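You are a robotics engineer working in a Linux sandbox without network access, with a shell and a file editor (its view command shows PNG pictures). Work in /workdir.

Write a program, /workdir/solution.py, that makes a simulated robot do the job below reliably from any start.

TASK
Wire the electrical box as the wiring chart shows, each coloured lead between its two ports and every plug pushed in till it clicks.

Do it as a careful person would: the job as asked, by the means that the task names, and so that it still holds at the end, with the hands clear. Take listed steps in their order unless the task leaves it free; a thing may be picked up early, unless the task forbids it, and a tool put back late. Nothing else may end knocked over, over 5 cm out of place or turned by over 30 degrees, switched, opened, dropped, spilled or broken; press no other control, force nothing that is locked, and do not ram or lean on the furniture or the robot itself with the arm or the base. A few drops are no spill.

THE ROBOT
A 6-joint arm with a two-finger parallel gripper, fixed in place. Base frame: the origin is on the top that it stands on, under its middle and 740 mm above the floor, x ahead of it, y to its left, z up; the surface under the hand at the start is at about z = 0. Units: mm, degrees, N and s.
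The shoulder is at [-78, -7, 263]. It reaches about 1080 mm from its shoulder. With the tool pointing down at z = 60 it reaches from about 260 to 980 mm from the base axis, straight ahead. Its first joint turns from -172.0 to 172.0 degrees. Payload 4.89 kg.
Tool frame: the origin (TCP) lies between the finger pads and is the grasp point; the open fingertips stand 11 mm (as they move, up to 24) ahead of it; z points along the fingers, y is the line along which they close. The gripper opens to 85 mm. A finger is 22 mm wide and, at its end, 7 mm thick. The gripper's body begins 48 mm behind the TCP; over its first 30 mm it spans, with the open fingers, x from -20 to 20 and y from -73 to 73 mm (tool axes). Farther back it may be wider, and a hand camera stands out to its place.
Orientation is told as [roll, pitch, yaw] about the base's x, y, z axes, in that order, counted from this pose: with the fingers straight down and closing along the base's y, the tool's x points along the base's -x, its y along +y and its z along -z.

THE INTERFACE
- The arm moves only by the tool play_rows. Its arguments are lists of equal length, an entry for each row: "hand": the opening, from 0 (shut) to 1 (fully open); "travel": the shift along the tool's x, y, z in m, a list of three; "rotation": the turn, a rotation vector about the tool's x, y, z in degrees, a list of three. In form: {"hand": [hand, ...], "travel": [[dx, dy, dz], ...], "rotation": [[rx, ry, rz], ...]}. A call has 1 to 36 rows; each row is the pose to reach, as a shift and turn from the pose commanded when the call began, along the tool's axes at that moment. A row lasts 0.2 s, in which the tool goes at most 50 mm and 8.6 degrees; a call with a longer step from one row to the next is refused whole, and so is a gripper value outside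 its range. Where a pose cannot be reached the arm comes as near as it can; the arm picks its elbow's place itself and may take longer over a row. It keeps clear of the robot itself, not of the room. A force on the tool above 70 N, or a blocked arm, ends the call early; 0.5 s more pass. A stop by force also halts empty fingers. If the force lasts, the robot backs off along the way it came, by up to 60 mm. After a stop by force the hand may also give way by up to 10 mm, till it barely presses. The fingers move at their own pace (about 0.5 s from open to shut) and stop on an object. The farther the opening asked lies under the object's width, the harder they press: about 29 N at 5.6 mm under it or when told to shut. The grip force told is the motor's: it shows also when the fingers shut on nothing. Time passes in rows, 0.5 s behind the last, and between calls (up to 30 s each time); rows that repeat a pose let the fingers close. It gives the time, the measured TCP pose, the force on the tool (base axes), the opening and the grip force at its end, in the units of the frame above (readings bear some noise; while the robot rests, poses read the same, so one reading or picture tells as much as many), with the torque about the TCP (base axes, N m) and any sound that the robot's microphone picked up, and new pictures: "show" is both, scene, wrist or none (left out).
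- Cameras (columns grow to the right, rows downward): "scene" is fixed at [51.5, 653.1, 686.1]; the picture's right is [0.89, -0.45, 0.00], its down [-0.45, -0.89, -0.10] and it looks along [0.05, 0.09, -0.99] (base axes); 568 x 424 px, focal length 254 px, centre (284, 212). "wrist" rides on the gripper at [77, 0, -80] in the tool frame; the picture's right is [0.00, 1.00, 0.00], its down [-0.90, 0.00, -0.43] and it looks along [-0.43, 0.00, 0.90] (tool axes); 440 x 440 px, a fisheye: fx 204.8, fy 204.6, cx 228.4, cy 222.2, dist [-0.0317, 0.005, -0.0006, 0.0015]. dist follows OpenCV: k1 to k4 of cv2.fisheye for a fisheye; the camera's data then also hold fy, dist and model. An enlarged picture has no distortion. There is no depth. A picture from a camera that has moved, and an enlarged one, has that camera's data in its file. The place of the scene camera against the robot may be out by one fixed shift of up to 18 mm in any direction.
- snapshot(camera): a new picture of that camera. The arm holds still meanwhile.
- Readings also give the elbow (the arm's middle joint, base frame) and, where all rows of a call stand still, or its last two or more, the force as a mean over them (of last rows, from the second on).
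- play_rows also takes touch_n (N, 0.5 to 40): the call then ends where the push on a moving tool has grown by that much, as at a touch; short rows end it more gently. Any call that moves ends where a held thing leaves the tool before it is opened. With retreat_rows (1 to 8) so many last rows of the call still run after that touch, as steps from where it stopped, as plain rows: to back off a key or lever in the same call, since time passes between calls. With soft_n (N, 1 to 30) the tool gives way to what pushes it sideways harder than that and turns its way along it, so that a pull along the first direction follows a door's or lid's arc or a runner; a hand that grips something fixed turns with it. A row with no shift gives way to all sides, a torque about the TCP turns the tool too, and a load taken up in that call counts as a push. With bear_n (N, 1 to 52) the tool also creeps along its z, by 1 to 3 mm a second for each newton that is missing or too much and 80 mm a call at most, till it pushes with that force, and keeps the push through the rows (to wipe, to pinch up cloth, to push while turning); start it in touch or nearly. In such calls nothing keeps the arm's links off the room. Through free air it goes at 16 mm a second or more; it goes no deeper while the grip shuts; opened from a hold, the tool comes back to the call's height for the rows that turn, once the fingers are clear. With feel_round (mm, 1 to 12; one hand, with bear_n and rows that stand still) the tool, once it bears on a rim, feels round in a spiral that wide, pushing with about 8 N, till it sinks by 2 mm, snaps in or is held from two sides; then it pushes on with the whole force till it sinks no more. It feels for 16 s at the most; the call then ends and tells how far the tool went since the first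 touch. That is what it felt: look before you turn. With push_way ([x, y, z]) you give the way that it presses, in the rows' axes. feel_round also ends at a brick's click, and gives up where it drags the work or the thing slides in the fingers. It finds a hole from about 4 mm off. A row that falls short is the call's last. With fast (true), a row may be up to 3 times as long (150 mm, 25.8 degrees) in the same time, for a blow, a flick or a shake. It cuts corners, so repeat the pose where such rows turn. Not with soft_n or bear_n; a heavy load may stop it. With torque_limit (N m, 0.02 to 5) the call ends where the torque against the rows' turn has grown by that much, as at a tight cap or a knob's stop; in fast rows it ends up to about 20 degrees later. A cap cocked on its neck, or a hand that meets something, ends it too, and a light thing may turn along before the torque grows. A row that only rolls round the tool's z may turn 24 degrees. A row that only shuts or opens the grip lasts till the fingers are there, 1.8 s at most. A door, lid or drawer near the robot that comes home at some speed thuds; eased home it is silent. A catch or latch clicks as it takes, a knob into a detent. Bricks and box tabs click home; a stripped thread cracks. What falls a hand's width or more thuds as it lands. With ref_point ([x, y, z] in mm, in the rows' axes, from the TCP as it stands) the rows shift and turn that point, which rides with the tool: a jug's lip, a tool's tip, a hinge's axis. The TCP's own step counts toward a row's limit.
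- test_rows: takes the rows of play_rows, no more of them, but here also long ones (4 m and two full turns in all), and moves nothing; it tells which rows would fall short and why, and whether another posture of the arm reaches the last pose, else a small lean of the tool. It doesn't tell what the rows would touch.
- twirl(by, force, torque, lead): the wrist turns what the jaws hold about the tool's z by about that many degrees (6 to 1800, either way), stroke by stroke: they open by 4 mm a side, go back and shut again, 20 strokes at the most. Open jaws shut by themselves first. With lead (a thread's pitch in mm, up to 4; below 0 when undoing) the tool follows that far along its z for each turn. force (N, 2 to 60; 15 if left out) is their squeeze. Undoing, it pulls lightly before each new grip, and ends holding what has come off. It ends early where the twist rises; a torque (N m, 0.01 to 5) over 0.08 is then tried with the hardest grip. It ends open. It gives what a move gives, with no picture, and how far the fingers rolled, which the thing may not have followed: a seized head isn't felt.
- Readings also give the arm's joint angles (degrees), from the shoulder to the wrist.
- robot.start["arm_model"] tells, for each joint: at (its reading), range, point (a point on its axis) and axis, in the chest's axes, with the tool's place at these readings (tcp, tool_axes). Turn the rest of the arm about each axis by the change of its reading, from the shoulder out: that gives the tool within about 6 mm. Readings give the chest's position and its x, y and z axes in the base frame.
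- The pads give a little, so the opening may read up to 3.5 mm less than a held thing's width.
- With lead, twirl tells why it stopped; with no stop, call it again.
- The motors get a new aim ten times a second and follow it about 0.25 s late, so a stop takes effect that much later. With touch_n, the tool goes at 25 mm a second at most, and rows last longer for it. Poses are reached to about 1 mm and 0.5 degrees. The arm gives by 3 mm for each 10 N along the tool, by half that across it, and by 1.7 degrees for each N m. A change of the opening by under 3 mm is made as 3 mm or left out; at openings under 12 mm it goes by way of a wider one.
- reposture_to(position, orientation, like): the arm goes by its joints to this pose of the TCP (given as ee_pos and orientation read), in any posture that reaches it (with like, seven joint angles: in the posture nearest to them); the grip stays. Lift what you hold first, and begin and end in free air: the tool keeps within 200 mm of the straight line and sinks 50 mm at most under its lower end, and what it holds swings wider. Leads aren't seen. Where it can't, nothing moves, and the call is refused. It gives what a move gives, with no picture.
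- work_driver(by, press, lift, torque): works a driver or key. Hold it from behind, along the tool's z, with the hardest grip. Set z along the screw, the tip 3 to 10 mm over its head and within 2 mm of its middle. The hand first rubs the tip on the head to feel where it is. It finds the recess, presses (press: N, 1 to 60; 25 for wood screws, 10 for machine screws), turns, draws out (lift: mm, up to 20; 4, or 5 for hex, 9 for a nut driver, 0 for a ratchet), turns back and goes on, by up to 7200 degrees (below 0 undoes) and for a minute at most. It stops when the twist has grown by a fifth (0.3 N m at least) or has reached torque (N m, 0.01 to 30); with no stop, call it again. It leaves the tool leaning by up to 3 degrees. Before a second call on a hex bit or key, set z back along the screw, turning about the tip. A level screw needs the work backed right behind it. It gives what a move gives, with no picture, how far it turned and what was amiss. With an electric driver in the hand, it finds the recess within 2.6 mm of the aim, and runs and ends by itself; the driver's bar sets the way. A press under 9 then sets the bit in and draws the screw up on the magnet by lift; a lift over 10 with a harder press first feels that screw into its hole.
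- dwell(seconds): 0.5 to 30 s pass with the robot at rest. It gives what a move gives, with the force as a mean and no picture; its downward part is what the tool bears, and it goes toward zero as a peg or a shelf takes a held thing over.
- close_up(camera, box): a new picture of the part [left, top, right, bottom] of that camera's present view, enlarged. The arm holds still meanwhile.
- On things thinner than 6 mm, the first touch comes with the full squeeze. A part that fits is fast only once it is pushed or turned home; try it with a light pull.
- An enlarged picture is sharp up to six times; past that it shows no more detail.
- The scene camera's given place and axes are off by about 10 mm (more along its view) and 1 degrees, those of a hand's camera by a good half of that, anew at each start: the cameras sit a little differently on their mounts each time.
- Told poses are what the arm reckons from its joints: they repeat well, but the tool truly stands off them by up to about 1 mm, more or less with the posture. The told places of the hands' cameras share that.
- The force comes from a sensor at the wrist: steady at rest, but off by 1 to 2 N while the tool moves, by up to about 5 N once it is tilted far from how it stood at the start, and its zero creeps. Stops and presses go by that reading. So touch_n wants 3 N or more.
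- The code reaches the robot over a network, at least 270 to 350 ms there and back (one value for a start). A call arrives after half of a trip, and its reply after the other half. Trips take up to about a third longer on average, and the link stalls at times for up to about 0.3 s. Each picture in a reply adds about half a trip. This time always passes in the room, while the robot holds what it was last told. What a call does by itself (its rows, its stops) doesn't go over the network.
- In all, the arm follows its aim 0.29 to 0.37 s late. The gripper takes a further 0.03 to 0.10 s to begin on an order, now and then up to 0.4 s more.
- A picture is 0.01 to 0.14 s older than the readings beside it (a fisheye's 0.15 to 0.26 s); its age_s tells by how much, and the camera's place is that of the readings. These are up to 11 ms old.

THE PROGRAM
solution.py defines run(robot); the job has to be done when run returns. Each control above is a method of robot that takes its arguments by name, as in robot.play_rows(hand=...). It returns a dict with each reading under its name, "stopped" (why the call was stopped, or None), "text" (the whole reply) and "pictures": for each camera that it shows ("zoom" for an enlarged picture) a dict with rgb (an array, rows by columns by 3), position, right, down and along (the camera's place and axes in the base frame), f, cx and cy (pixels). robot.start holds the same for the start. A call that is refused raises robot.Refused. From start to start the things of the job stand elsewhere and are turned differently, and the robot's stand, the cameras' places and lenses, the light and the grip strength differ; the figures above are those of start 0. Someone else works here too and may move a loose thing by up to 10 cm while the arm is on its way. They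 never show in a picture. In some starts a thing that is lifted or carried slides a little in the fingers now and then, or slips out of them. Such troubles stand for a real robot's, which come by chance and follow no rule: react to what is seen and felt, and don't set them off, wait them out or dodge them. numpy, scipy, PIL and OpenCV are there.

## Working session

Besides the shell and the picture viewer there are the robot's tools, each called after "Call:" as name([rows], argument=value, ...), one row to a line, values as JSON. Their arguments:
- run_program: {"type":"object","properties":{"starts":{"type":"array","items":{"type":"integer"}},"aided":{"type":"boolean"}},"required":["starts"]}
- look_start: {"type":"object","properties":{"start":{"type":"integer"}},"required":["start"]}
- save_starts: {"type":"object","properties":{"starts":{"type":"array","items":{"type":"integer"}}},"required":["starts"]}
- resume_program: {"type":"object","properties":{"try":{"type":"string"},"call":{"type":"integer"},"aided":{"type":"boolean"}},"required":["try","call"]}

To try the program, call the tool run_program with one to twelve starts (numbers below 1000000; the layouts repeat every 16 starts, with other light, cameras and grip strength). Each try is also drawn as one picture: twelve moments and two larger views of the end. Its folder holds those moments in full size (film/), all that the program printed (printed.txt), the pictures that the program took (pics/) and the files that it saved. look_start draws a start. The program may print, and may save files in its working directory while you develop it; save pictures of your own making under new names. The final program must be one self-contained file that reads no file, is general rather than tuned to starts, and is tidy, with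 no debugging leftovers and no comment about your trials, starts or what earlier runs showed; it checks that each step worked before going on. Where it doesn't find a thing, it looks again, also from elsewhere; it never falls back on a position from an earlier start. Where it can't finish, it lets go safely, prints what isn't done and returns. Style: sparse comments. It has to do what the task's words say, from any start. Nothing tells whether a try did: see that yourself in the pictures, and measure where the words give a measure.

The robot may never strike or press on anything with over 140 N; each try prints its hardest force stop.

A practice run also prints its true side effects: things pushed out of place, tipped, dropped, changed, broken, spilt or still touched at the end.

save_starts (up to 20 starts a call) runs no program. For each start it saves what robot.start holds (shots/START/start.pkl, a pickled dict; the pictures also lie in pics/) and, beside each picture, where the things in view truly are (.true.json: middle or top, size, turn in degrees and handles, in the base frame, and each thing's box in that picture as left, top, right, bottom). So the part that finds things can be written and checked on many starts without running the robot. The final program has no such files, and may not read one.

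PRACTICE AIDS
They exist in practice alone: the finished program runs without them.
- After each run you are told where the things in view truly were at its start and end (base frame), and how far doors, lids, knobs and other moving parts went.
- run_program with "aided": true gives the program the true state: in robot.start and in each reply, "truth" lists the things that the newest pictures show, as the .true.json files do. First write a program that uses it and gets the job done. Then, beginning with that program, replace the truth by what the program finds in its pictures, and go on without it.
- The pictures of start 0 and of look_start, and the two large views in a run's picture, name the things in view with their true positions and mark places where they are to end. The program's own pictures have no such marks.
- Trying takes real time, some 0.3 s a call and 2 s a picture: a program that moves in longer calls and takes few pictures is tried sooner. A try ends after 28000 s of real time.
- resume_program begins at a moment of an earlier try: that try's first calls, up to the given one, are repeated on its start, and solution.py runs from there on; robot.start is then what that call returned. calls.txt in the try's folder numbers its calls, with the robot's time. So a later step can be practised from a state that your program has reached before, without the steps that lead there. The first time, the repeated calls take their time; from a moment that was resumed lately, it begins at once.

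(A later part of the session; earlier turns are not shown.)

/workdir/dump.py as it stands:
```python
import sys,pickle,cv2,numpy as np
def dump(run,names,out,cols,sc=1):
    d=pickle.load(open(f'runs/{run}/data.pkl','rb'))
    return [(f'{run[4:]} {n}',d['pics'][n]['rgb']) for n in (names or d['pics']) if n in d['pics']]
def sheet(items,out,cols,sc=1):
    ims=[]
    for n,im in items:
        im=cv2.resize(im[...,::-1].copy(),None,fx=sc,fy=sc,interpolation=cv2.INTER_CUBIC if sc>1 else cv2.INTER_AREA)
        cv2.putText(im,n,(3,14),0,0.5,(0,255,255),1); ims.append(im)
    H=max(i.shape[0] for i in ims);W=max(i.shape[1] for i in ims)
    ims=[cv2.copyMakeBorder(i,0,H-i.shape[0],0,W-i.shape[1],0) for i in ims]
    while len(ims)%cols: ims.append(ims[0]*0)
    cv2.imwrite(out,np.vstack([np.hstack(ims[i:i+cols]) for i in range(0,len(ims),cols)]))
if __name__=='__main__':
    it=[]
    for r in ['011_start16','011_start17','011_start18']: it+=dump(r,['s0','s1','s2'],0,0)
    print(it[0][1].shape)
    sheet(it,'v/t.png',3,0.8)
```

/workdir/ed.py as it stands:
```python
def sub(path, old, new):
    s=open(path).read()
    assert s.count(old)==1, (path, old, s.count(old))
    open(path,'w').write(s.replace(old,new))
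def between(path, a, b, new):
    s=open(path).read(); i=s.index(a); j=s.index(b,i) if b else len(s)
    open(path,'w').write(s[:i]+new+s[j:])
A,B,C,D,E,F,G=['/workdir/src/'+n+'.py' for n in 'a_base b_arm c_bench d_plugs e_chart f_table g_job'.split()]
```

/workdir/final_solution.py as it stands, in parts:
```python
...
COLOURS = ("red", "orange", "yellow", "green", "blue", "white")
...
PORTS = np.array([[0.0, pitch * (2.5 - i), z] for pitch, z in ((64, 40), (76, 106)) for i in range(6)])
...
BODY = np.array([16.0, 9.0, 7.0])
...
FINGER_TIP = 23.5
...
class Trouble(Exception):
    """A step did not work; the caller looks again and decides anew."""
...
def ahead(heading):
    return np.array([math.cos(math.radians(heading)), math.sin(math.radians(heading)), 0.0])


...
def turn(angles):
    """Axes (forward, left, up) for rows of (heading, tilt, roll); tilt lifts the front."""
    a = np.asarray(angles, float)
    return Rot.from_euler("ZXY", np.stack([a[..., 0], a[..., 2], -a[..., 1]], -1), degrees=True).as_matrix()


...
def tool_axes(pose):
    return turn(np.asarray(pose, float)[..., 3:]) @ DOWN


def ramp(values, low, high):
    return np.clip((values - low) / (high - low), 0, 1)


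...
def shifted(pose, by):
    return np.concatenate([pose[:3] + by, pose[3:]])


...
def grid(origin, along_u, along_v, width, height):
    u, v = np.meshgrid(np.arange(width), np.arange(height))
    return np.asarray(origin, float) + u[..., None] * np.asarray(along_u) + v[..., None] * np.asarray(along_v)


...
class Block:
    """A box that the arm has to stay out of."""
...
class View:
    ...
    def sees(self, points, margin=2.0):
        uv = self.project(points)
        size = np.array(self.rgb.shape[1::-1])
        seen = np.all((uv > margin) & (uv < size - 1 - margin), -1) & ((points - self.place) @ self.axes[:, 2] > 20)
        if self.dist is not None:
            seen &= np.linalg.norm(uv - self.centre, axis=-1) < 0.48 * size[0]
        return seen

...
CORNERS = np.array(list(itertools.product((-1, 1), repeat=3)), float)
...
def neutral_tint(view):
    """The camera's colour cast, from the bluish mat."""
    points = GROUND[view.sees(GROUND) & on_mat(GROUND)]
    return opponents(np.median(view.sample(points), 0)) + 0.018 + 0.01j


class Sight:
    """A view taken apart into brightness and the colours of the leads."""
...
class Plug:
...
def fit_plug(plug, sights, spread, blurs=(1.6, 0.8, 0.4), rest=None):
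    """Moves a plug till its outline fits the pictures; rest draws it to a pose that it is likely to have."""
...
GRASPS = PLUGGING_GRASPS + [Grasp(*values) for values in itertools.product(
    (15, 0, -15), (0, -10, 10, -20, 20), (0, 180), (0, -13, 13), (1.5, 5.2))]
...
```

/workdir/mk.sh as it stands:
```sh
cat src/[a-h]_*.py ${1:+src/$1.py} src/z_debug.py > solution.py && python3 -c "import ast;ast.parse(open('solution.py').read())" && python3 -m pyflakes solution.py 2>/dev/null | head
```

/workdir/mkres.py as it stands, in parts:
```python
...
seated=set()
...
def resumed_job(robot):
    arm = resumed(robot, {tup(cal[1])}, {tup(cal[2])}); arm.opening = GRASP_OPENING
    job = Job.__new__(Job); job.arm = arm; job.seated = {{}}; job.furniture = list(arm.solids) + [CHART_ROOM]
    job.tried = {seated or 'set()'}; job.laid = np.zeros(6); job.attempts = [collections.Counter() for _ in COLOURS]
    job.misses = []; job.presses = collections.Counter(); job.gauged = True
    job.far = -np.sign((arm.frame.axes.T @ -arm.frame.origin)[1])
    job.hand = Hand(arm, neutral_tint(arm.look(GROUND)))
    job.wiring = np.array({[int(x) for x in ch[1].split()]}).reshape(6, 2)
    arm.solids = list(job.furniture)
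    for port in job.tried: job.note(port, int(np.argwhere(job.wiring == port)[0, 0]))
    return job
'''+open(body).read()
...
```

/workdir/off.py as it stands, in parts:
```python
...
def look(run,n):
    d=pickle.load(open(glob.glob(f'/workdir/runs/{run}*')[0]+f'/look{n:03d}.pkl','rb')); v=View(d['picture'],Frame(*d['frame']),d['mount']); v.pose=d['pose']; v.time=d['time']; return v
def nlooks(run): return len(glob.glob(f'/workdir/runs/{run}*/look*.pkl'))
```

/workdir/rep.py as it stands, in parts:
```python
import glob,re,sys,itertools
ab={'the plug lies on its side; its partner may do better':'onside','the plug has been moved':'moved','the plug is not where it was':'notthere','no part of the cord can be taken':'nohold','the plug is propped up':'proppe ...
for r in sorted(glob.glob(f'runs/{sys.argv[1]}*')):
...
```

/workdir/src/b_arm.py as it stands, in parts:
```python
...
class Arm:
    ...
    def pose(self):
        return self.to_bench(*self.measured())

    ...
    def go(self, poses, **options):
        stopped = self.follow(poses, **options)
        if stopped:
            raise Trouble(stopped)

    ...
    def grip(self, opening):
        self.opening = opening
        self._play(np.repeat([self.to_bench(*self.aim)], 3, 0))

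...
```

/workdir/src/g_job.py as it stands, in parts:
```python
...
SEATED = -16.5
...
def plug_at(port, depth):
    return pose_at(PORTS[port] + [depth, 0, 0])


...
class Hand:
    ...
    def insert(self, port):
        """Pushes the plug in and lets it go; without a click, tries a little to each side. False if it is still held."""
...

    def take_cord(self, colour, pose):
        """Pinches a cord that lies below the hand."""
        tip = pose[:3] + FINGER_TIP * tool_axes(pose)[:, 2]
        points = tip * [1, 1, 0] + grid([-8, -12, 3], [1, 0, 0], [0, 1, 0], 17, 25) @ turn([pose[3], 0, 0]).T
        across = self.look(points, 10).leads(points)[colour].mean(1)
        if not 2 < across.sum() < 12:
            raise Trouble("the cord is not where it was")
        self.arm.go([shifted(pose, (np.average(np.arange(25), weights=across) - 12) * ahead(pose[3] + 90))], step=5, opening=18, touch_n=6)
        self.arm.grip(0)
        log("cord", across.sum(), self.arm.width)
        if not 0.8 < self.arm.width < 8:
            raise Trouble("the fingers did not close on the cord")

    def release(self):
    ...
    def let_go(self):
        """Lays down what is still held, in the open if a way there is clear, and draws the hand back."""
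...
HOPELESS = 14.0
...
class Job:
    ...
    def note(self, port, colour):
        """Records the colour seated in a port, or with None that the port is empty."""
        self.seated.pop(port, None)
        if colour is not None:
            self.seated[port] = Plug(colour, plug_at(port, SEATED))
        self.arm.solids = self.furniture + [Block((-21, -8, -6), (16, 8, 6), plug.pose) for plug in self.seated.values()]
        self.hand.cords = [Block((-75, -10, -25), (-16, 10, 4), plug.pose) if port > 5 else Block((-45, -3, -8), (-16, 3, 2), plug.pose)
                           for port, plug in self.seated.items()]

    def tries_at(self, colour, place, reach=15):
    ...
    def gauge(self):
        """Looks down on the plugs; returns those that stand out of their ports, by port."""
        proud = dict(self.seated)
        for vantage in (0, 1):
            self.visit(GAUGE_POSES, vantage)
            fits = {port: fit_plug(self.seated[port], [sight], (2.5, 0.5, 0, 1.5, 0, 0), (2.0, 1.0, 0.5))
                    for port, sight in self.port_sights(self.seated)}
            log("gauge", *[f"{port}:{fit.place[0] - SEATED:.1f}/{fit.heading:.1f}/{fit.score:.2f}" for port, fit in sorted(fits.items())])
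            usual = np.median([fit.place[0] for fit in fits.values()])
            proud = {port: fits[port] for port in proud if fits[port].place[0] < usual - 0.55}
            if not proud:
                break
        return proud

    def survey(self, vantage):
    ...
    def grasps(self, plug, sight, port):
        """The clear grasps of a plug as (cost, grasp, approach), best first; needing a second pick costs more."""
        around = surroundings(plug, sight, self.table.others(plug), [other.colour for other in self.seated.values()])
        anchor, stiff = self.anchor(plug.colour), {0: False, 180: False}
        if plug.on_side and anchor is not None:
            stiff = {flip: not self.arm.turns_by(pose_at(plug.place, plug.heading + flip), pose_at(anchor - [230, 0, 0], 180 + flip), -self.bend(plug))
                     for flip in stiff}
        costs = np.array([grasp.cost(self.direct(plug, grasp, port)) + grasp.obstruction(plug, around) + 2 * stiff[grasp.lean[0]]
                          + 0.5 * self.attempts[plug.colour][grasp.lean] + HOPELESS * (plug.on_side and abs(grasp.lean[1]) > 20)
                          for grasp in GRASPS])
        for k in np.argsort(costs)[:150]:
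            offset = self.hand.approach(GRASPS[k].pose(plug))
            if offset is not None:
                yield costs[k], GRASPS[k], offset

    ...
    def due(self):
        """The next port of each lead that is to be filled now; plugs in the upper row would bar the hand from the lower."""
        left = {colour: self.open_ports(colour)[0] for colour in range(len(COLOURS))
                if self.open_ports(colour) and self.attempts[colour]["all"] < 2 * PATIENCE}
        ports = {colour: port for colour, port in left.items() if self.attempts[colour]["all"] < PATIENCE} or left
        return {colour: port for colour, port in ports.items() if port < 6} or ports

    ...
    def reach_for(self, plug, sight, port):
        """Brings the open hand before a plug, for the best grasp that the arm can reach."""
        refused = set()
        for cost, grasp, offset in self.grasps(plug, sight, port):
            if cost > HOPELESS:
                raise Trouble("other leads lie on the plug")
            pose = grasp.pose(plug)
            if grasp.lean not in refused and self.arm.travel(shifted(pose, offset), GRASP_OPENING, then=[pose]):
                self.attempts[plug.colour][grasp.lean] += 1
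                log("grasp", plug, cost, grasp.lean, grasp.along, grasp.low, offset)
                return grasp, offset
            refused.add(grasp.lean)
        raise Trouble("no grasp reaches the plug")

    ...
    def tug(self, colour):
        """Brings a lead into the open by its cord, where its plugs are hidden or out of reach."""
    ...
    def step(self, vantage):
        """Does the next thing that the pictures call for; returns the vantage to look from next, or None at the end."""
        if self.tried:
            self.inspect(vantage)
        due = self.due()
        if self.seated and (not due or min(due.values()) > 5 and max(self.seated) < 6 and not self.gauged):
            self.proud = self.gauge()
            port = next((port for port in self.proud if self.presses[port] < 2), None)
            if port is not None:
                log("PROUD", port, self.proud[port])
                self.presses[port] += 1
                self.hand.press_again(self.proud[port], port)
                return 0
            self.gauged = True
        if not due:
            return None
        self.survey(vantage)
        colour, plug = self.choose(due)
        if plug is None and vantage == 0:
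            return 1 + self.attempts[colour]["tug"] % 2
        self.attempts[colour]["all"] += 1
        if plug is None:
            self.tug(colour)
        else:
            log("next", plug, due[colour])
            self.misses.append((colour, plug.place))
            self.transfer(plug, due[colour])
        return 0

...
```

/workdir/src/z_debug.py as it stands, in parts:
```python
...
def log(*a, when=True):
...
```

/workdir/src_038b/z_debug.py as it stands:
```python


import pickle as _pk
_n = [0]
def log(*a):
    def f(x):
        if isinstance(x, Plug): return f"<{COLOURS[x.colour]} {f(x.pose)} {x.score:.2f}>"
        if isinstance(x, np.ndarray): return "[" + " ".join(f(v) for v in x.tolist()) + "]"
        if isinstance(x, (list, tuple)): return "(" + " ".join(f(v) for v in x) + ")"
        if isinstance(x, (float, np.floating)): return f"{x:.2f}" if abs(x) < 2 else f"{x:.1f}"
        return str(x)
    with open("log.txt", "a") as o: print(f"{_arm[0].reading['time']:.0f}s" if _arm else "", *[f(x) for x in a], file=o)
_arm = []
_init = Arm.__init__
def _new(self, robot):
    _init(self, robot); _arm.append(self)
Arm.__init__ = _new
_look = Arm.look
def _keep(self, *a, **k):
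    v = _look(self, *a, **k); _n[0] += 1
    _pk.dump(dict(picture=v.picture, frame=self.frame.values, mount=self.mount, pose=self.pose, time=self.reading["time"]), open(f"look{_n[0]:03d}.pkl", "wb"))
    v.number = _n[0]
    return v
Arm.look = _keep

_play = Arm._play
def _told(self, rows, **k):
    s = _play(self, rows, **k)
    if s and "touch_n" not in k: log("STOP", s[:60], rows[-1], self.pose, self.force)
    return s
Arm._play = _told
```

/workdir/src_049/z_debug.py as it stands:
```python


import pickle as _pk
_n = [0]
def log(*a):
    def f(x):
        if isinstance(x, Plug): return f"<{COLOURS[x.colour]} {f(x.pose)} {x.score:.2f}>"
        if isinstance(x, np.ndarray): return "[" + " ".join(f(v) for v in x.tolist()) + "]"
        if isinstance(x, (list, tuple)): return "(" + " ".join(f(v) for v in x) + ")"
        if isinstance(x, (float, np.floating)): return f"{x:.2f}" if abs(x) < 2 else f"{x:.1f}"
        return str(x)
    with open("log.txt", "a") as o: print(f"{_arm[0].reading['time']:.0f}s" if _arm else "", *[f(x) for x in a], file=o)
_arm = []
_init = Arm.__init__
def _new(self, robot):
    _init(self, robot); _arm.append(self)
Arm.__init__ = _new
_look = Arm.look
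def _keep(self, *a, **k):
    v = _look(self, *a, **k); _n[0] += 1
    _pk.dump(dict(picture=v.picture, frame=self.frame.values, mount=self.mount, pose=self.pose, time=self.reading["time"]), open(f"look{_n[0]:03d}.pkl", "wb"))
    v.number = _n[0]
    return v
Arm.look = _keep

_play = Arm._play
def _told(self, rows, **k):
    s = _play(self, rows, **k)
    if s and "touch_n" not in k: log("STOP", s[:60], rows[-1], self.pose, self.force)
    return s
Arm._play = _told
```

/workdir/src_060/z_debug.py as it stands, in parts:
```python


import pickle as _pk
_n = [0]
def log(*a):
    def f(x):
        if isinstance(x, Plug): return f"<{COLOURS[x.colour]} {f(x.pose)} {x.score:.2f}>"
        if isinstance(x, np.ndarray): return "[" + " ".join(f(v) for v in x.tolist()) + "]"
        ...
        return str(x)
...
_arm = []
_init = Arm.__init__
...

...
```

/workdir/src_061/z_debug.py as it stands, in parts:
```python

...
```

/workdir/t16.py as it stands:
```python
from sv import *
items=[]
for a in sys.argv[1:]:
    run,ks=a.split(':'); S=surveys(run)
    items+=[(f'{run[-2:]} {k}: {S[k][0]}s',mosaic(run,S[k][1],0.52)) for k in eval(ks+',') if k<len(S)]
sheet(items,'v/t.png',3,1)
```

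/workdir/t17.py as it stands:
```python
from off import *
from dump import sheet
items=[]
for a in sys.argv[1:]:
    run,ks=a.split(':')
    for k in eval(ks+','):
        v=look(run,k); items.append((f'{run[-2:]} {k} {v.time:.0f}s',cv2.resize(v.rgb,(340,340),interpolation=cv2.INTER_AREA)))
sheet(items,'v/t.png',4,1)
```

```bash
cd /workdir; python3 t16.py 062_start205:30,31,36 062_start202:20,22,26; cat sv.py | head -60; cat off.py | head -40
```

```text
"""python3 sv.py run first count  -> rectified survey maps"""
from off import *
from dump import sheet
import re,sys
def surveys(run):
    out=[]
    for l in open(glob.glob(f'/workdir/runs/{run}*')[0]+'/log.txt'):
        m=re.match(r'(\d+)s survey (\d+)',l)
        if m: out.append((int(m[1]),int(m[2])))
    return out
def mosaic(run,n,sc=0.6,ylim=440):
    P=grid([40,ylim,3],[0,-1/sc,0],[-1/sc,0,0],int(2*ylim*sc),int(440*sc))
    im=np.zeros(P.shape,np.uint8)
    for k in (0,2,1):
        v=look(run,n+k); s=v.sees(P)
        if k==1: s&=np.abs(P[...,1])<165
        im[s]=v.sample(P)[s]
    return im
if __name__=='__main__':
    run=sys.argv[1]; S=surveys(run)
    idx=eval(sys.argv[2]) if len(sys.argv)>2 else range(len(S))
    sc=float(sys.argv[3]) if len(sys.argv)>3 else 0.5
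    sheet([(f'{k}: {S[k][0]}s',mosaic(run,S[k][1],sc)) for k in idx if k<len(S)],'v/t.png',int(1400/(880*sc)),1)
import pickle,glob,sys,os
import numpy as np
np.set_printoptions(precision=2,suppress=True,linewidth=170)
G={}
for f in sorted(glob.glob('/workdir/src/[a-h]_*.py')): exec(compile(open(f).read(),f,'exec'),G)
globals().update(G)
def load(run):
    d=pickle.load(open(f'/workdir/runs/{run}/data.pkl','rb'))
    fr=Frame(*d['frame']); d['F']=fr
    d['V']={k:View(p,fr,d['mount']) for k,p in d['pics'].items()}
    T=[]
    tr=[d['truth'][i] for i in sorted(d['truth']) if i<3]
    seen={}
    for t in tr:
        for th in (t['things'] if isinstance(t,dict) else t or []):
            if 'plug' in th['name']: seen[(th['name'],tuple(th['centre']))]=th
    for th in seen.values():
        c=fr.axes.T@(th['centre']-fr.origin); h=wrap(th['yaw']+90-fr.values[3])
        T.append((th['name'].split()[0],c-5.5*ahead(h),h))
    d['T']=T
    return d
RUNS=[os.path.basename(os.path.dirname(p)) for p in sorted(glob.glob('/workdir/runs/*/data.pkl'))]
def look(run,n):
    d=pickle.load(open(glob.glob(f'/workdir/runs/{run}*')[0]+f'/look{n:03d}.pkl','rb')); v=View(d['picture'],Frame(*d['frame']),d['mount']); v.pose=d['pose']; v.time=d['time']; return v
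def nlooks(run): return len(glob.glob(f'/workdir/runs/{run}*/look*.pkl'))
```

View /workdir/v/t.png

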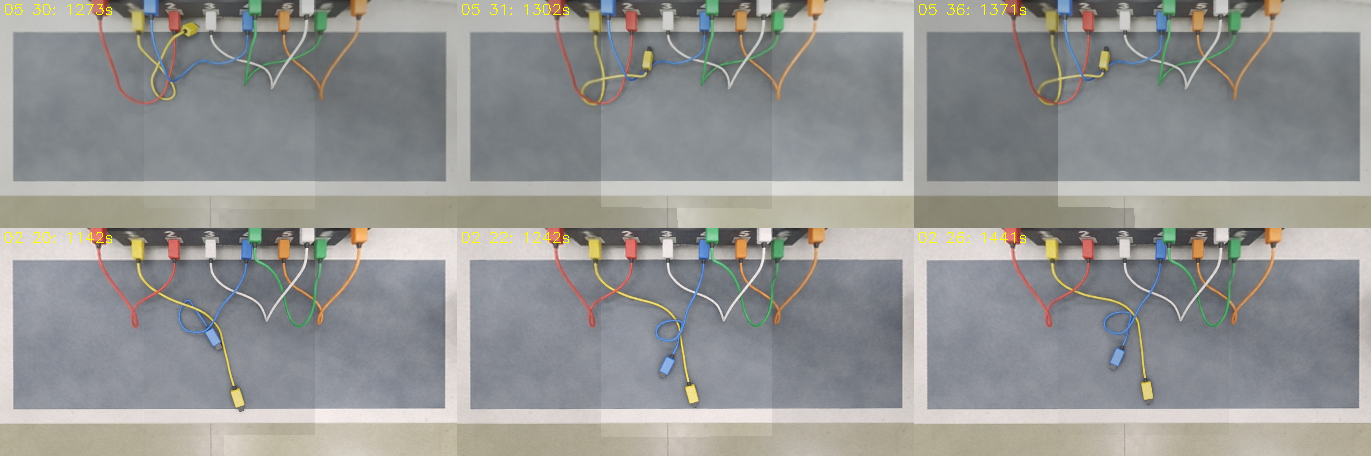

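```bash
cd /workdir; cat > t65.py <<'EOF'
from off import *
import re,sys
W=np.array([1, 6, 4, 11, 0, 8, 5, 9, 3, 7, 2, 10]).reshape(6, 2)
res=[]
for run in sorted(glob.glob('runs/06[12]*'))[::2]:
    L=open(run+'/log.txt').read().splitlines()
    g=[l for l in L if ' gauge ' in l and '11:' in l]
    if not g: continue
    t=float(g[-1].split()[0][:-1]); name=run[5:]
    n=nlooks(name); views=[look(name,k) for k in range(1,n+1)]
    vs=[v for v in views if abs(v.time-t)<1.0 and v.pose[0]>10]
    if not vs: print('none',run); continue
    tint=neutral_tint([v for v in views if abs(v.pose[0]+93)<3 and v.pose[2]>345][0])
    for v in vs:
        s=Sight(v,tint)
        for port in range(12):
            if not v.sees(PORTS[port]+[-15,0,0]+CORNERS*[30,15,8]).all(): continue
            c=int(np.argwhere(W==port)[0,0])
            row=[]
            for off in (0,8,-7):
                f=fit_plug(Plug(c,plug_at(port,SEATED+off)),[s],(2.5,0.5,0,1.5,0,0),(2.0,1.0,0.5)); row+=[f.place[0]-SEATED,f.score]
            res.append([port,*row])
res=np.array(res); print(len(res))
print('from +8 missed', np.mean(np.abs(res[:,3]-res[:,1])>1.5), ' from -7 missed', np.mean(np.abs(res[:,5]-res[:,1])>1.5))
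bad=res[np.abs(res[:,5]-res[:,1])>1.5]; print(bad[:12])
print('false better', res[(np.abs(res[:,5]-res[:,1])>0.6)&(res[:,6]>res[:,2])])
print(res[np.abs(res[:,3]-res[:,1])>1.5][:10])
EOF
python3 t65.py
```

```text
144
from +8 missed 0.0  from -7 missed 0.006944444444444444
[[ 2.    0.74  0.26  0.64  0.26 -6.88  0.19]]
false better []
[]
```

```bash
cd /workdir; cp -r src src_062; cat > e1.py <<'EOF'
from ed import *
sub(G, '''            proud = {port: fits[port] for port in proud if fits[port].place[0] < usual - 0.55}
''', '''            covered = max(self.seated) > 5
            proud = {port: fits[port] for port in proud if usual - fits[port].place[0] > (1.7 if covered and port < 6 else 0.6)}
''')
sub(G, '''        """Looks down on the plugs; returns those that stand out of their ports, by port."""''',
 '''        """Looks down on the plugs; returns by port those that stand out, allowing more where upper cords bar the way."""''')
sub(G, '''        self.hand.cords = [Block((-75, -10, -25), (-16, 10, 4), plug.pose) if port > 5 else Block((-45, -3, -8), (-16, 3, 2), plug.pose)
                           for port, plug in self.seated.items()]
''', '''
    def spare_cords(self, share):
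        """Keeps the hand off the cords behind the seated plugs, along this share of their stiff part."""
        sizes = {False: np.array([(-29, -3, -8), (0, 3, 2)]), True: np.array([(-59, -10, -25), (0, 10, 4)])}
        self.hand.cords = [Block(*(share * sizes[port > 5] - [BODY[0], 0, 0]), plug.pose) for port, plug in self.seated.items()]
''')
sub(G, '''        due = self.due()
''', '''        due = self.due()
        self.spare_cords(1.0 if min((self.attempts[colour]["all"] for colour in due), default=0) < 5 else 0.35)
''')
sub(G, '''                          + 0.5 * self.attempts[plug.colour][grasp.lean] + HOPELESS * (plug.on_side and abs(grasp.lean[1]) > 20)
                          for grasp in GRASPS])
        for k in np.argsort(costs)[:150]:
''', '''                          + 0.5 * self.attempts[plug.colour][grasp.lean] + 8 * (plug.on_side and abs(grasp.lean[1]) > 20)
                          for grasp in GRASPS])
        for k in np.argsort(costs)[:np.sum(costs < HOPELESS)]:
''')
sub(G, '''            if cost > HOPELESS:
                raise Trouble("other leads lie on the plug")
''', '')
sub(G, '''        for cost, grasp, offset in self.grasps(plug, sight, port):''', '''        for _, grasp, offset in self.grasps(plug, sight, port):''')
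sub(G, '''log("grasp", plug, cost, grasp.lean''', '''log("grasp", plug, _, grasp.lean''')
sub(G, '''raise Trouble("no grasp reaches the plug")''', '''raise Trouble("no clear grasp reaches the plug")''')
EOF
python3 e1.py; sed -i "s/'no grasp reaches the plug':'nograsp'/'no grasp reaches the plug':'nograsp','no clear grasp reaches the plug':'nograsp'/" rep.py
sed -i 's/job.gauged = True/job.gauged = True; job.proud = {{}}/; s/    return job/    job.spare_cords(1.0)\n    return job/' mkres.py
cat b_work.py; python3 mkres.py 062_start205 1302 b_work.py; sh mk.sh x_res; grep -n "note(" src/g_job.py; grep -n "cords" src/g_job.py
```

```text
def run(robot):
    global ROUNDS
    ROUNDS = 50
    job = resumed_job(robot)
    job.work()
    job.survey(0)
    print(sorted(job.seated))
062_start205 call 824 [0, 1, 2, 3, 4, 5, 6, 7, 8, 9, 10, 11]
301:    def note(self, port, colour):
336:                self.note(port, None if hole > 0.85 else plug.colour)
629:                self.note(port, plug.colour)
25:        self.cords = []
41:            if self.arm.within_joints(poses) and self.arm.clearance(poses, GRASP_OPENING, True, False, self.cords) > 3:
302:        """Records the colour seated in a port, or with None that the port is empty."""
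308:    def spare_cords(self, share):
309:        """Keeps the hand off the cords behind the seated plugs, along this share of their stiff part."""
311:        self.hand.cords = [Block(*(share * sizes[port > 5] - [BODY[0], 0, 0]), plug.pose) for port, plug in self.seated.items()]
339:        """Looks down on the plugs; returns by port those that stand out, allowing more where upper cords bar the way."""
538:        among_cords = self.hand.cords and now[0] > -165 and abs(now[1]) < 260
539:        hub = goal[:2] if anchor is None else anchor[:2] - [150 if among_cords else 110, 0]
540:        for share, back in ((0.8 if among_cords else 0.3, 0), (0.6, 0), (0.3, 40), (0.9, 40)):
541:            start = pose_at([*(now[:2] + share * (hub - now[:2]) - [back, 0]), 115 if among_cords else min(height, 100)], now[3])
542:            yield [([raised(now, 115)] * bool(among_cords and now[2] < 30) + [start, pose_at((min(goal[0], -120), goal[1], height), goal[3]),
680:                    and arm.clearance(arm.line(pose, way, 15.0), GRASP_OPENING, also=self.hand.cords) > 4)
696:        self.spare_cords(1.0 if min((self.attempts[colour]["all"] for colour in due), default=0) < 5 else 0.35)
```

Call:
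resume_program(try="062_start205", call=824)

```text
start 205: the program ran to its end; ended at 1640 s after 241 calls; force stops 0; side effects: none; picture: runs/064_start205/film.png
truly, at the start (base frame, mm): green lead middle [-8.0, 888.0, 3.0]; green plug middle [93.0, 925.0, 7.0], turned -84.0 degrees; green plug middle [98.0, 874.0, 7.0], turned -84.0 degrees; red lead middle [77.0, 725.0, 3.0]; red plug middle [184.0, 722.0, 7.0], turned -106.0 degrees; red plug middle [170.0, 672.0, 7.0], turned -106.0 degrees; orange lead middle [74.0, 583.0, 4.0]; orange plug middle [178.0, 591.0, 7.0], turned -95.0 degrees; orange plug middle [173.0, 539.0, 7.0], turned -95.0 degrees; yellow lead middle [-21.0, 607.0, 3.0]; yellow plug middle [83.0, 583.0, 7.0], turned -117.0 degrees; yellow plug middle [59.0, 537.0, 7.0], turned -117.0 degrees; blue lead middle [-2.0, 451.0, 3.0]; blue plug middle [104.0, 472.0, 7.0], turned -92.0 degrees; blue plug middle [102.0, 420.0, 7.0], turned -92.0 degrees; white lead middle [37.0, 297.0, 3.0]
truly, at the end (base frame, mm): green lead middle [134.0, 532.0, 44.0]; green plug middle [209.0, 440.0, 40.0], turned -90.0 degrees; green plug middle [209.0, 562.0, 106.0], turned -90.0 degrees; red lead middle [113.0, 752.0, 48.0]; red plug middle [209.0, 790.0, 106.0], turned -90.0 degrees; red plug middle [209.0, 696.0, 40.0], turned -90.0 degrees; orange lead middle [121.0, 448.0, 50.0]; orange plug middle [209.0, 410.0, 106.0], turned -90.0 degrees; orange plug middle [209.0, 504.0, 40.0], turned -90.0 degrees; yellow lead middle [181.0, 703.0, 105.0]; yellow plug middle [209.0, 638.0, 106.0], turned 90.0 degrees; yellow plug middle [209.0, 760.0, 40.0], turned -90.0 degrees; blue lead middle [134.0, 668.0, 70.0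]; blue plug middle [209.0, 714.0, 106.0], turned -90.0 degrees; blue plug middle [209.0, 568.0, 40.0], turned 89.0 degrees; white lead middle [132.0, 542.0, 46.0]
[0, 1, 2, 3, 4, 5, 6, 7, 8, 9, 10, 11]
```

```bash
cd /workdir; sh mk.sh; python3 rep.py 064; grep -v "nearer\|survey" runs/064_start205/log.txt | cut -c1-200
```

```text
064_start205  GONE8|0y nograsp|1y nograsp nohold|5y nograsp nohold|9y ROLL~|10y finger|11y~|12y=8 FAIL
1306s GONE 8 0.14 0.98 2
1309s costs ((yellow 0.48 0 ))
1309s next <yellow [-75.9 73.6 7.0 -7.7 0.00 0.00] 1.05> 8
1315s examine 7 <yellow [-74.0 71.0 7.0 -9.3 0.00 0.00] 0.85>
1315s TROUBLE no clear grasp reaches the plug
1325s costs ((yellow 3.9 0 ))
1325s next <yellow [-75.9 74.0 7.0 -7.4 0.00 0.00] 1.06> 8
1330s examine 13 <yellow [-75.2 73.8 7.0 -11.3 0.00 0.00] 0.98>
1330s TROUBLE no clear grasp reaches the plug
1341s costs ((yellow 6.3 0 tug))
1350s costs ((yellow 6.3 0 tug))
1354s TROUBLE no part of the cord can be taken
1362s costs ((yellow 7.6 0 ))
1362s next <yellow [-76.1 73.8 7.0 -7.5 0.00 0.00] 1.05> 8
1368s examine 32 <yellow [-77.7 75.3 7.0 -12.2 0.00 0.00] 1.05>
1374s grasp <yellow [-77.9 73.4 10.3 -12.7 -0.53 85.7] 0.50> 13.5 (180 -41 0) -6 5.2 [-28.8 6.5 34.0]
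1374s TROUBLE no clear grasp reaches the plug
1391s costs ((yellow 10.1 0 tug))
1399s costs ((yellow 10.1 0 tug))
1404s TROUBLE no part of the cord can be taken
1411s costs ((yellow 11.6 0 ))
1411s next <yellow [-72.6 75.9 7.0 -9.8 0.00 0.00] 1.05> 8
1419s examine 52 <yellow [-76.7 77.5 7.0 -14.7 0.00 0.00] 1.00>
1425s grasp <yellow [-74.2 72.1 18.4 2.7 -15.6 -37.2] 0.52> 3.1 (0 35 0) -1.50 5.2 [0.00 0.00 45.0]
1434s grasp <yellow [-75.5 75.1 11.1 -6.9 -0.28 88.4] 0.37> 6.0 (180 -15 0) -13 5.2 [0.00 0.00 45.0]
1440s width 13.9 [0.07 1.04 0.45 -0.27 0.20 -0.10] [-0.13 -1.97 3.9]
1440s carry [-75.4 75.8 115.0 -6.8] [-167.1 143.2 115.0 -6.8] [-270.0 160.0 45.0 180.0] [-270.0 160.0 40.0 180.0] [-270.0 160.0 30.0 180.0]
1455s WRING 1 [-159.8 160.3 284.7 179.9 0.30 0.00] [1.20 -0.50 -0.60]
1464s WRING 1 [-160.1 160.3 285.1 29.8 -0.20 0.00] [0.70 -1.60 0.00]
1475s WRING 1 [-270.2 160.5 29.8 -180.0 0.10 0.19] [0.40 -0.00 1.20]
1475s carry [-234.1 160.4 45.0 -180.0] [-220.0 100.0 45.0 -85.0] [-220.0 100.0 40.0 -85.0] [-220.0 100.0 30.0 -85.0] [-220.0 100.0 35.0 -40.0] [-220.0 100.0 30.0 -85.0]
1488s ROLL 52.0
1498s STAGED
1506s costs ((yellow 5.7 0 ))
1506s next <yellow [-220.2 111.4 7.0 -92.2 0.00 0.00] 0.91> 8
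1512s examine 60 <yellow [-219.8 111.1 7.0 -91.9 0.00 0.00] 1.07>
1518s grasp <yellow [-222.6 110.9 12.7 -91.6 -0.46 -9.4] 0.55> 1.07 (180 -35 0) -1.50 1.50 [0.00 0.00 45.0]
1522s TROUBLE a finger came down on something
1535s costs ((yellow 5.7 0 ))
1535s next <yellow [-221.9 135.1 7.0 -107.2 0.00 0.00] 0.89> 8
1547s examine 67 <yellow [-221.3 133.5 7.0 -105.9 0.00 0.00] 1.09>
1550s grasp <yellow [-221.3 133.4 7.0 -106.1 -0.66 -1.71] 0.49> 2.9 (0 0 0) 0 5.2 [0.00 0.00 45.0]
1556s width 18.0 [-0.19 -0.19 0.40 -0.00 -0.20 -0.10] [0.17 -1.00 2.1]
1556s carry [-200.0 141.6 45.0 -106.0] [-265.0 70.0 45.0 -115.0] [-265.0 70.0 40.0 -115.0] [-265.0 70.0 30.0 -115.0] [-265.0 70.0 35.0 -120.4] [-265.0 70.0 30.0 -115.0]
1570s STAGED
1584s costs ((yellow 4.1 0 ))
1584s next <yellow [-254.1 77.0 7.0 -68.6 0.00 0.00] 0.89> 8
1590s examine 74 <yellow [-253.2 76.1 7.0 -67.5 0.00 0.00] 1.16>
1594s grasp <yellow [-253.3 76.2 7.2 -67.6 1.10 -0.84] 0.51> 0.84 (0 41 0) -1.50 5.2 [0.00 0.00 45.0]
1600s width 18.5 [-0.25 1.02 0.25 0.33 0.20 -0.23] [1.11 -3.5 5.5]
1600s carry [-222.5 102.0 100.0 -67.2] [-120.0 38.0 143.5 0.00] [-79.0 38.0 123.5 0.00] [-44.0 38.0 113.5 0.00]
1608s held 76 [1.23 0.45 0.14 0.34 0.03 0.71] (0.43 0.42 0.44) 18.5
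1616s push -19.3 [-0.50 -2.9 2.2] 
1618s press -14.5 [-16.1 -4.9 7.5] heard: snap [0.79 -0.65 0.65 -1.37 0.33]
1619s eased -14.5 [-10.3 -5.1 8.2]
1623s SEATED 8
1629s gauge 0:1.3/2.7/0.29 1:0.3/-0.1/0.48 2:0.6/0.4/0.35 3:0.5/-0.6/0.31 4:0.8/0.1/0.47 5:0.7/-7.6/0.34 6:0.5/0.4/0.50 7:0.0/0.1/0.38 8:0.8/1.4/0.47 9:0.7/-0.2/0.48 10:0.8/-0.5/0.48 11:0.7/-0.3/0.48
1633s gauge 0:1.0/2.5/0.27 1:0.9/0.3/0.50 2:0.6/-0.0/0.32 3:0.9/-1.5/0.50 4:0.8/0.2/0.48 5:0.3/1.2/0.24 6:0.9/0.5/0.50 7:0.5/0.0/0.40 8:0.9/0.4/0.47 9:0.7/-0.1/0.47 10:0.7/-0.7/0.49 11:0.7/-1.0/0.49
```

View /workdir/runs/064_start205/film.png

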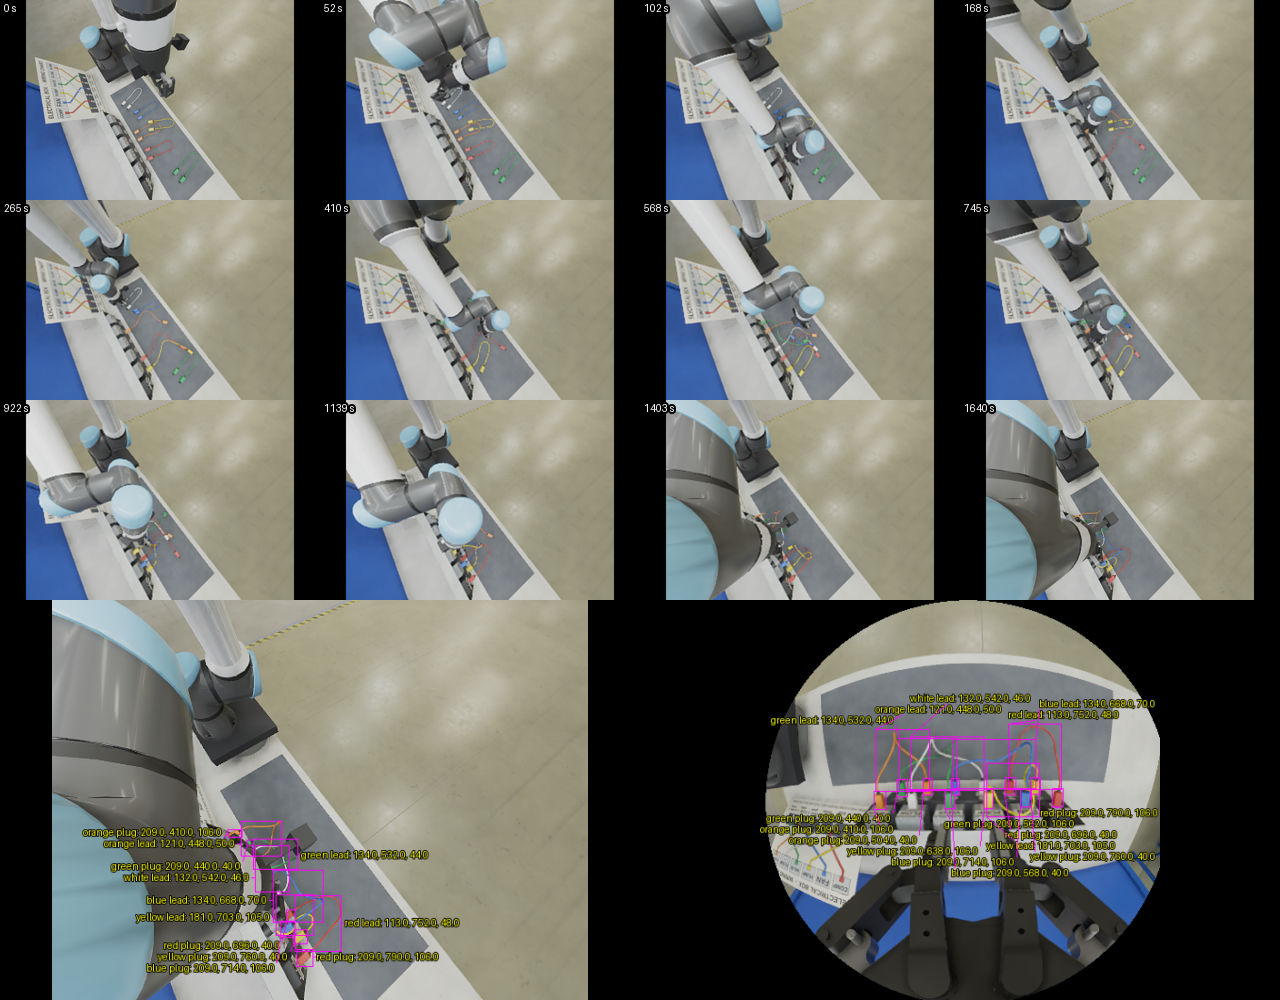

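```bash
cd /workdir; grep -B1 "TROUBLE stopped in row" runs/06[012]*/log.txt | grep TUG | cut -c1-170; echo; grep -A1 " TUG " runs/06[012]*/log.txt | grep -c " cord "; sed -n 600,606p runs/062_start189/calls.txt | cut -c1-300; python3 - <<'EOF'
import re,glob
for r in ['062_start189','062_start194','062_start205']:
    n=0
    L=open(f'/workdir/runs/{r}/log.txt').read().splitlines()
    for i,l in enumerate(L):
        if 'TROUBLE stopped in row' in l:
            s=[m for m in L[:i] if ' survey ' in m][-1].split()[2]
            print(r,l[:30],int(s)+3)
EOF
```

```text
runs/062_start189/log.txt-1066s TUG yellow [-135.8 224.7 24.5 61.6 -0.00 0.00] 297.1 [-110.3 284.6 7.0] [-250.0 210.0 27.5 31.6 0.00 0.00]
runs/062_start189/log.txt-1103s TUG yellow [-148.9 204.2 24.5 57.6 -0.00 0.00] 274.5 [-110.5 284.7 7.0] [-265.0 170.0 27.5 29.7 0.00 0.00]
runs/062_start189/log.txt-1229s TUG yellow [-142.2 219.7 24.5 58.9 -0.00 0.00] 291.9 [-110.6 284.3 7.0] [-250.0 170.0 27.5 34.2 0.00 0.00]
runs/062_start194/log.txt-1139s TUG orange [-219.5 -28.5 24.5 109.0 -0.00 0.00] 299.9 [-243.8 30.1 7.0] [-235.0 -130.0 27.5 89.6 0.00 0.00]
runs/062_start205/log.txt-909s TUG white [-168.3 -62.0 24.5 154.1 -0.00 0.00] 210.5 [-194.0 88.4 7.0] [-130.0 -110.0 27.5 162.2 0.00 0.00]

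19
600 1018.7 s play_rows
601 1020.3 s play_rows
602 1020.6 s close_up
603 1022.7 s play_rows
604 1024.3 s play_rows
605 1025.9 s play_rows
606 1029.0 s play_rows
062_start189 1070s TROUBLE stopped in row 1 154
062_start189 1107s TROUBLE stopped in row 1 168
062_start189 1233s TROUBLE stopped in row 1 197
062_start194 1143s TROUBLE stopped in row 1 189
062_start205 913s TROUBLE stopped in row 10 150
```

```bash
cd /workdir; python3 t17.py 062_start189:154,168,197 062_start194:189 062_start205:150,164 062_start189:155,169; python3 - <<'EOF'
import sys; sys.path.insert(0,'/workdir')
from off import *
for r,n in [('062_start189',154),('062_start189',168),('062_start189',197),('062_start194',189),('062_start205',150)]:
    v=look(r,n); print(r,n,v.time,v.pose)
EOF
grep -n "106[0-9]\.\|107[0-5]\." runs/062_start189/calls.txt; grep "CAL" runs/062_start{189,194,205}/log.txt
```

```text
062_start189 154 1065.7 [-135.84  224.17   70.2    61.59   -0.2    -0.1 ]
062_start189 168 1103.3 [-148.57  204.6    70.     57.59   -0.1     0.1 ]
062_start189 197 1229.0 [-143.74  220.89   70.2    58.99   -0.1     0.2 ]
062_start194 189 1139.3 [-220.81  -28.     70.19  108.84    0.3    -0.1 ]
062_start205 150 909.4 [-167.96  -61.39   69.1   154.05   -0.      0.  ]
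633:633 1060.3 s close_up
634:634 1061.8 s test_rows
635:635 1065.7 s play_rows
636:636 1066.0 s close_up
637:637 1069.5 s play_rows
638:638 1071.3 s play_rows
639:639 1073.5 s play_rows
640:640 1073.8 s test_rows
runs/062_start189/log.txt:41s CAL [218.5 600.7 -0.10 0.11] [6.5 -5.1 -3.1 -0.29 -0.29 0.53] 0.16
runs/062_start194/log.txt:43s CAL [600.1 -218.6 0.81 -89.9] [-2.6 -0.79 -3.0 -0.09 0.15 0.08] 0.12
runs/062_start205/log.txt:38s CAL [219.1 599.6 0.50 0.05] [-1.35 0.78 -5.0 -0.67 0.02 0.85] 0.16
```

View /workdir/v/t.png

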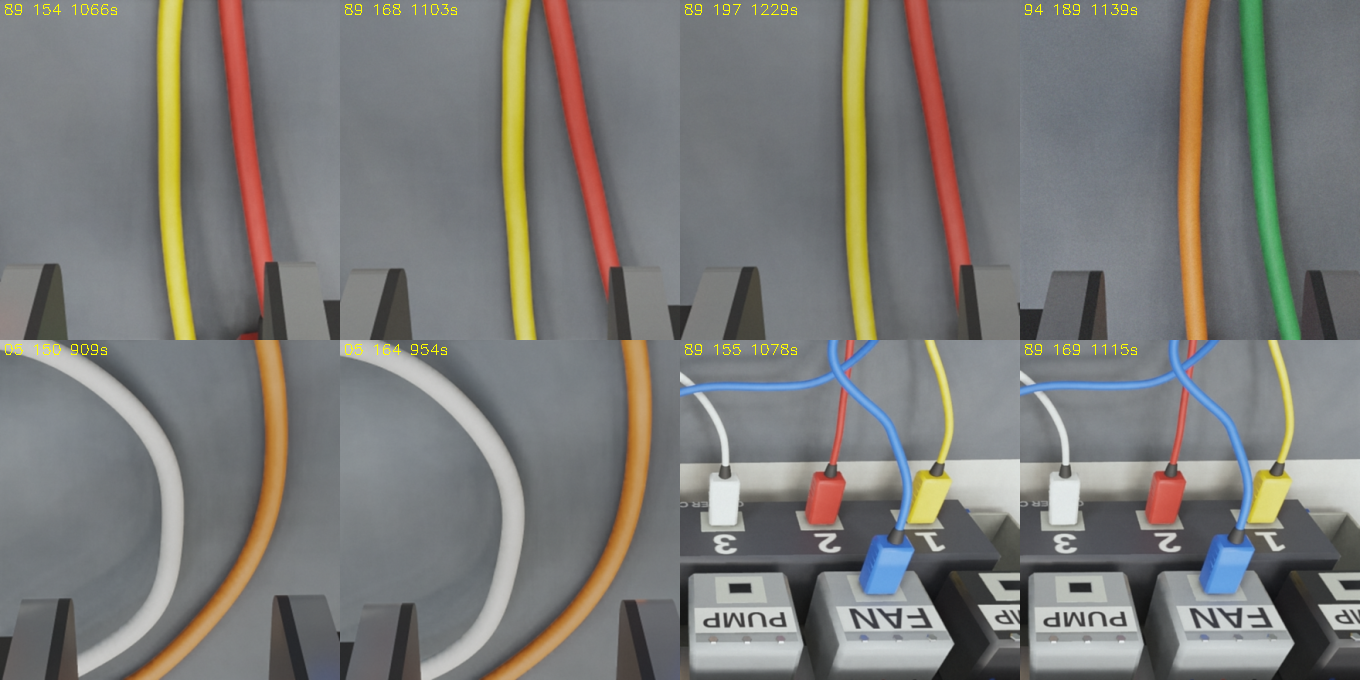

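```bash
cd /workdir; cat > e1.py <<'EOF'
from ed import *
between(G, '''    def take_cord(self, colour, pose):''', '''        self.arm.grip(0)
        log("cord"''', '''    def take_cord(self, colour, pose):
        """Pinches a cord that lies below the hand, with both fingers beside any other cord."""
        tip, offsets = pose[:3] + FINGER_TIP * tool_axes(pose)[:, 2], np.arange(-22, 23)
        points = tip * [1, 1, 0] + grid([-11, offsets[0], 3], [1, 0, 0], [0, 1, 0], 23, len(offsets)) @ turn([pose[3], 0, 0]).T
        leads = self.look(points, 6).leads(points)
        across, taken = leads[colour].mean(1) * (np.abs(offsets) < 13), leads.max((0, 2))
        if not 2 < across.sum() < 12:
            raise Trouble("the cord is not where it was")
        middle = np.average(offsets, weights=across)
        shifts = middle + np.array([0, -1, 1, -2, 2, -3, 3])
        aside = min(shifts, key=lambda shift: taken @ ramp(np.abs(np.abs(offsets - shift) - 10.5), 6, 3))
        self.arm.go([shifted(pose, aside * ahead(pose[3] + 90))], step=5, opening=14, touch_n=6)
''')
sub(G, 'log("cord", across.sum(), self.arm.width)', 'log("cord", across.sum(), self.arm.width, middle, aside)')
EOF
python3 e1.py; cat > b_tug.py <<'EOF'

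def run(robot):
    job = resumed_job(robot); job.survey(0)
    for k in range(3):
        try: job.tug(COLOURS.index("yellow")); break
        except Trouble as t: log("TROUBLE", t); job.hand.let_go()
    job.survey(0)
EOF
grep " survey " runs/062_start189/log.txt | awk '$1+0>1030 && $1+0<1065' | cut -c1-30; python3 mkres.py 062_start189 1060 b_tug.py; sh mk.sh x_res
```

```text
1044s survey 143 <red [-132.5 
1053s survey 148 <red [-132.4 
1059s survey 151 <red [-132.1 
062_start189 call 633 [0, 1, 2, 3, 4, 5, 7, 9, 10]
```

Call:
resume_program(try="062_start189", call=633)

```text
start 189: the program ran to its end; ended at 1103 s after 26 calls; force stops 0; side effects: none; picture: runs/065_start189/film.png
truly, at the start (base frame, mm): green lead middle [-8.0, 888.0, 3.0]; green plug middle [93.0, 925.0, 7.0], turned -84.0 degrees; green plug middle [98.0, 874.0, 7.0], turned -84.0 degrees; red lead middle [77.0, 725.0, 3.0]; red plug middle [184.0, 722.0, 7.0], turned -106.0 degrees; red plug middle [170.0, 672.0, 7.0], turned -106.0 degrees; orange lead middle [74.0, 583.0, 4.0]; orange plug middle [178.0, 591.0, 7.0], turned -95.0 degrees; orange plug middle [173.0, 539.0, 7.0], turned -95.0 degrees; yellow lead middle [-21.0, 607.0, 3.0]; yellow plug middle [83.0, 583.0, 7.0], turned -117.0 degrees; yellow plug middle [59.0, 537.0, 7.0], turned -117.0 degrees; blue lead middle [-2.0, 451.0, 3.0]; blue plug middle [104.0, 472.0, 7.0], turned -92.0 degrees; blue plug middle [102.0, 420.0, 7.0], turned -92.0 degrees; white lead middle [37.0, 297.0, 3.0]
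truly, at the end (base frame, mm): green lead middle [192.0, 511.0, 89.0]; green plug middle [209.0, 440.0, 40.0], turned -90.0 degrees; green plug middle [209.0, 562.0, 106.0], turned 90.0 degrees; red lead middle [78.0, 745.0, 10.0]; red plug middle [71.0, 894.0, 7.0], turned -13.0 degrees; red plug middle [209.0, 696.0, 40.0], turned -90.0 degrees; orange lead middle [70.0, 553.0, 10.0]; orange plug middle [31.0, 701.0, 7.0], turned 11.0 degrees; orange plug middle [209.0, 504.0, 40.0], turned -90.0 degrees; yellow lead middle [54.0, 743.0, 18.0]; yellow plug middle [-10.0, 844.0, 7.0], turned -9.0 degrees; yellow plug middle [209.0, 760.0, 40.0], turned -90.0 degrees; blue lead middle [135.0, 659.0, 60.0]; blue plug middle [209.0, 568.0, 40.0], turned -90.0 degrees; blue plug middle [209.0, 714.0, 106.0], turned -90.0 degrees; white lead middle [124.0, 543.0, 49.0]
```

```bash
cd /workdir; sh mk.sh; cut -c1-160 runs/065_start189/log.txt; grep -B8 "no way to carry" runs/06[012]*/log.txt | grep "grasp\|width\|TROUBLE" | cut -c1-170
```

```text
1064s survey 2 <red [-132.3 284.9 7.0 74.3 0.00 0.00] 0.88> <orange [-186.8 96.1 7.0 100.0 0.00 0.00] 0.88> <yellow [-110.3 284.8 7.0 72.2 0.00 0.00] 0.96>
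1068s survey 5 <red [-132.0 284.8 7.0 73.5 0.00 0.00] 0.88> <orange [-186.4 96.3 7.0 99.0 0.00 0.00] 0.88> <yellow [-110.4 284.6 7.0 71.0 0.00 0.00] 0.93>
1075s TUG yellow [-135.6 224.7 24.5 61.6 -0.00 0.00] 297.0 [-110.4 284.6 7.0] [-250.0 210.0 27.5 31.6 0.00 0.00]
1080s cord 5.0 3.7 0.01 -3.0
1101s survey 9 <red [-149.6 289.3 7.0 75.3 0.00 0.00] 0.86> <orange [-187.2 95.5 7.0 102.5 0.00 0.00] 0.75> <yellow [-230.1 239.9 7.0 80.2 0.00 0.00] 0.97>
runs/060_start172/log.txt:135s TROUBLE there is no way to carry the plug
runs/061_start178/log.txt-428s grasp <white [-0.07 -410.0 6.9 -9.8 1.52 0.14] 0.40> 2.9 (0 -30 0) 0 1.50 [0.00 0.00 45.0]
runs/061_start178/log.txt-434s width 18.1 [1.05 -0.58 0.04 0.05 -0.00 -0.17] [2.5 -0.64 2.5]
runs/061_start178/log.txt:434s TROUBLE there is no way to carry the plug
runs/062_start194/log.txt-476s grasp <white [-0.10 -409.6 6.8 -9.9 0.91 -0.08] 0.47> 2.9 (0 -30 0) 0 1.50 [0.00 0.00 45.0]
runs/062_start194/log.txt-482s width 18.1 [-0.36 -0.26 0.14 -0.05 -0.00 -0.17] [-0.58 -0.39 2.7]
runs/062_start194/log.txt:482s TROUBLE there is no way to carry the plug
```

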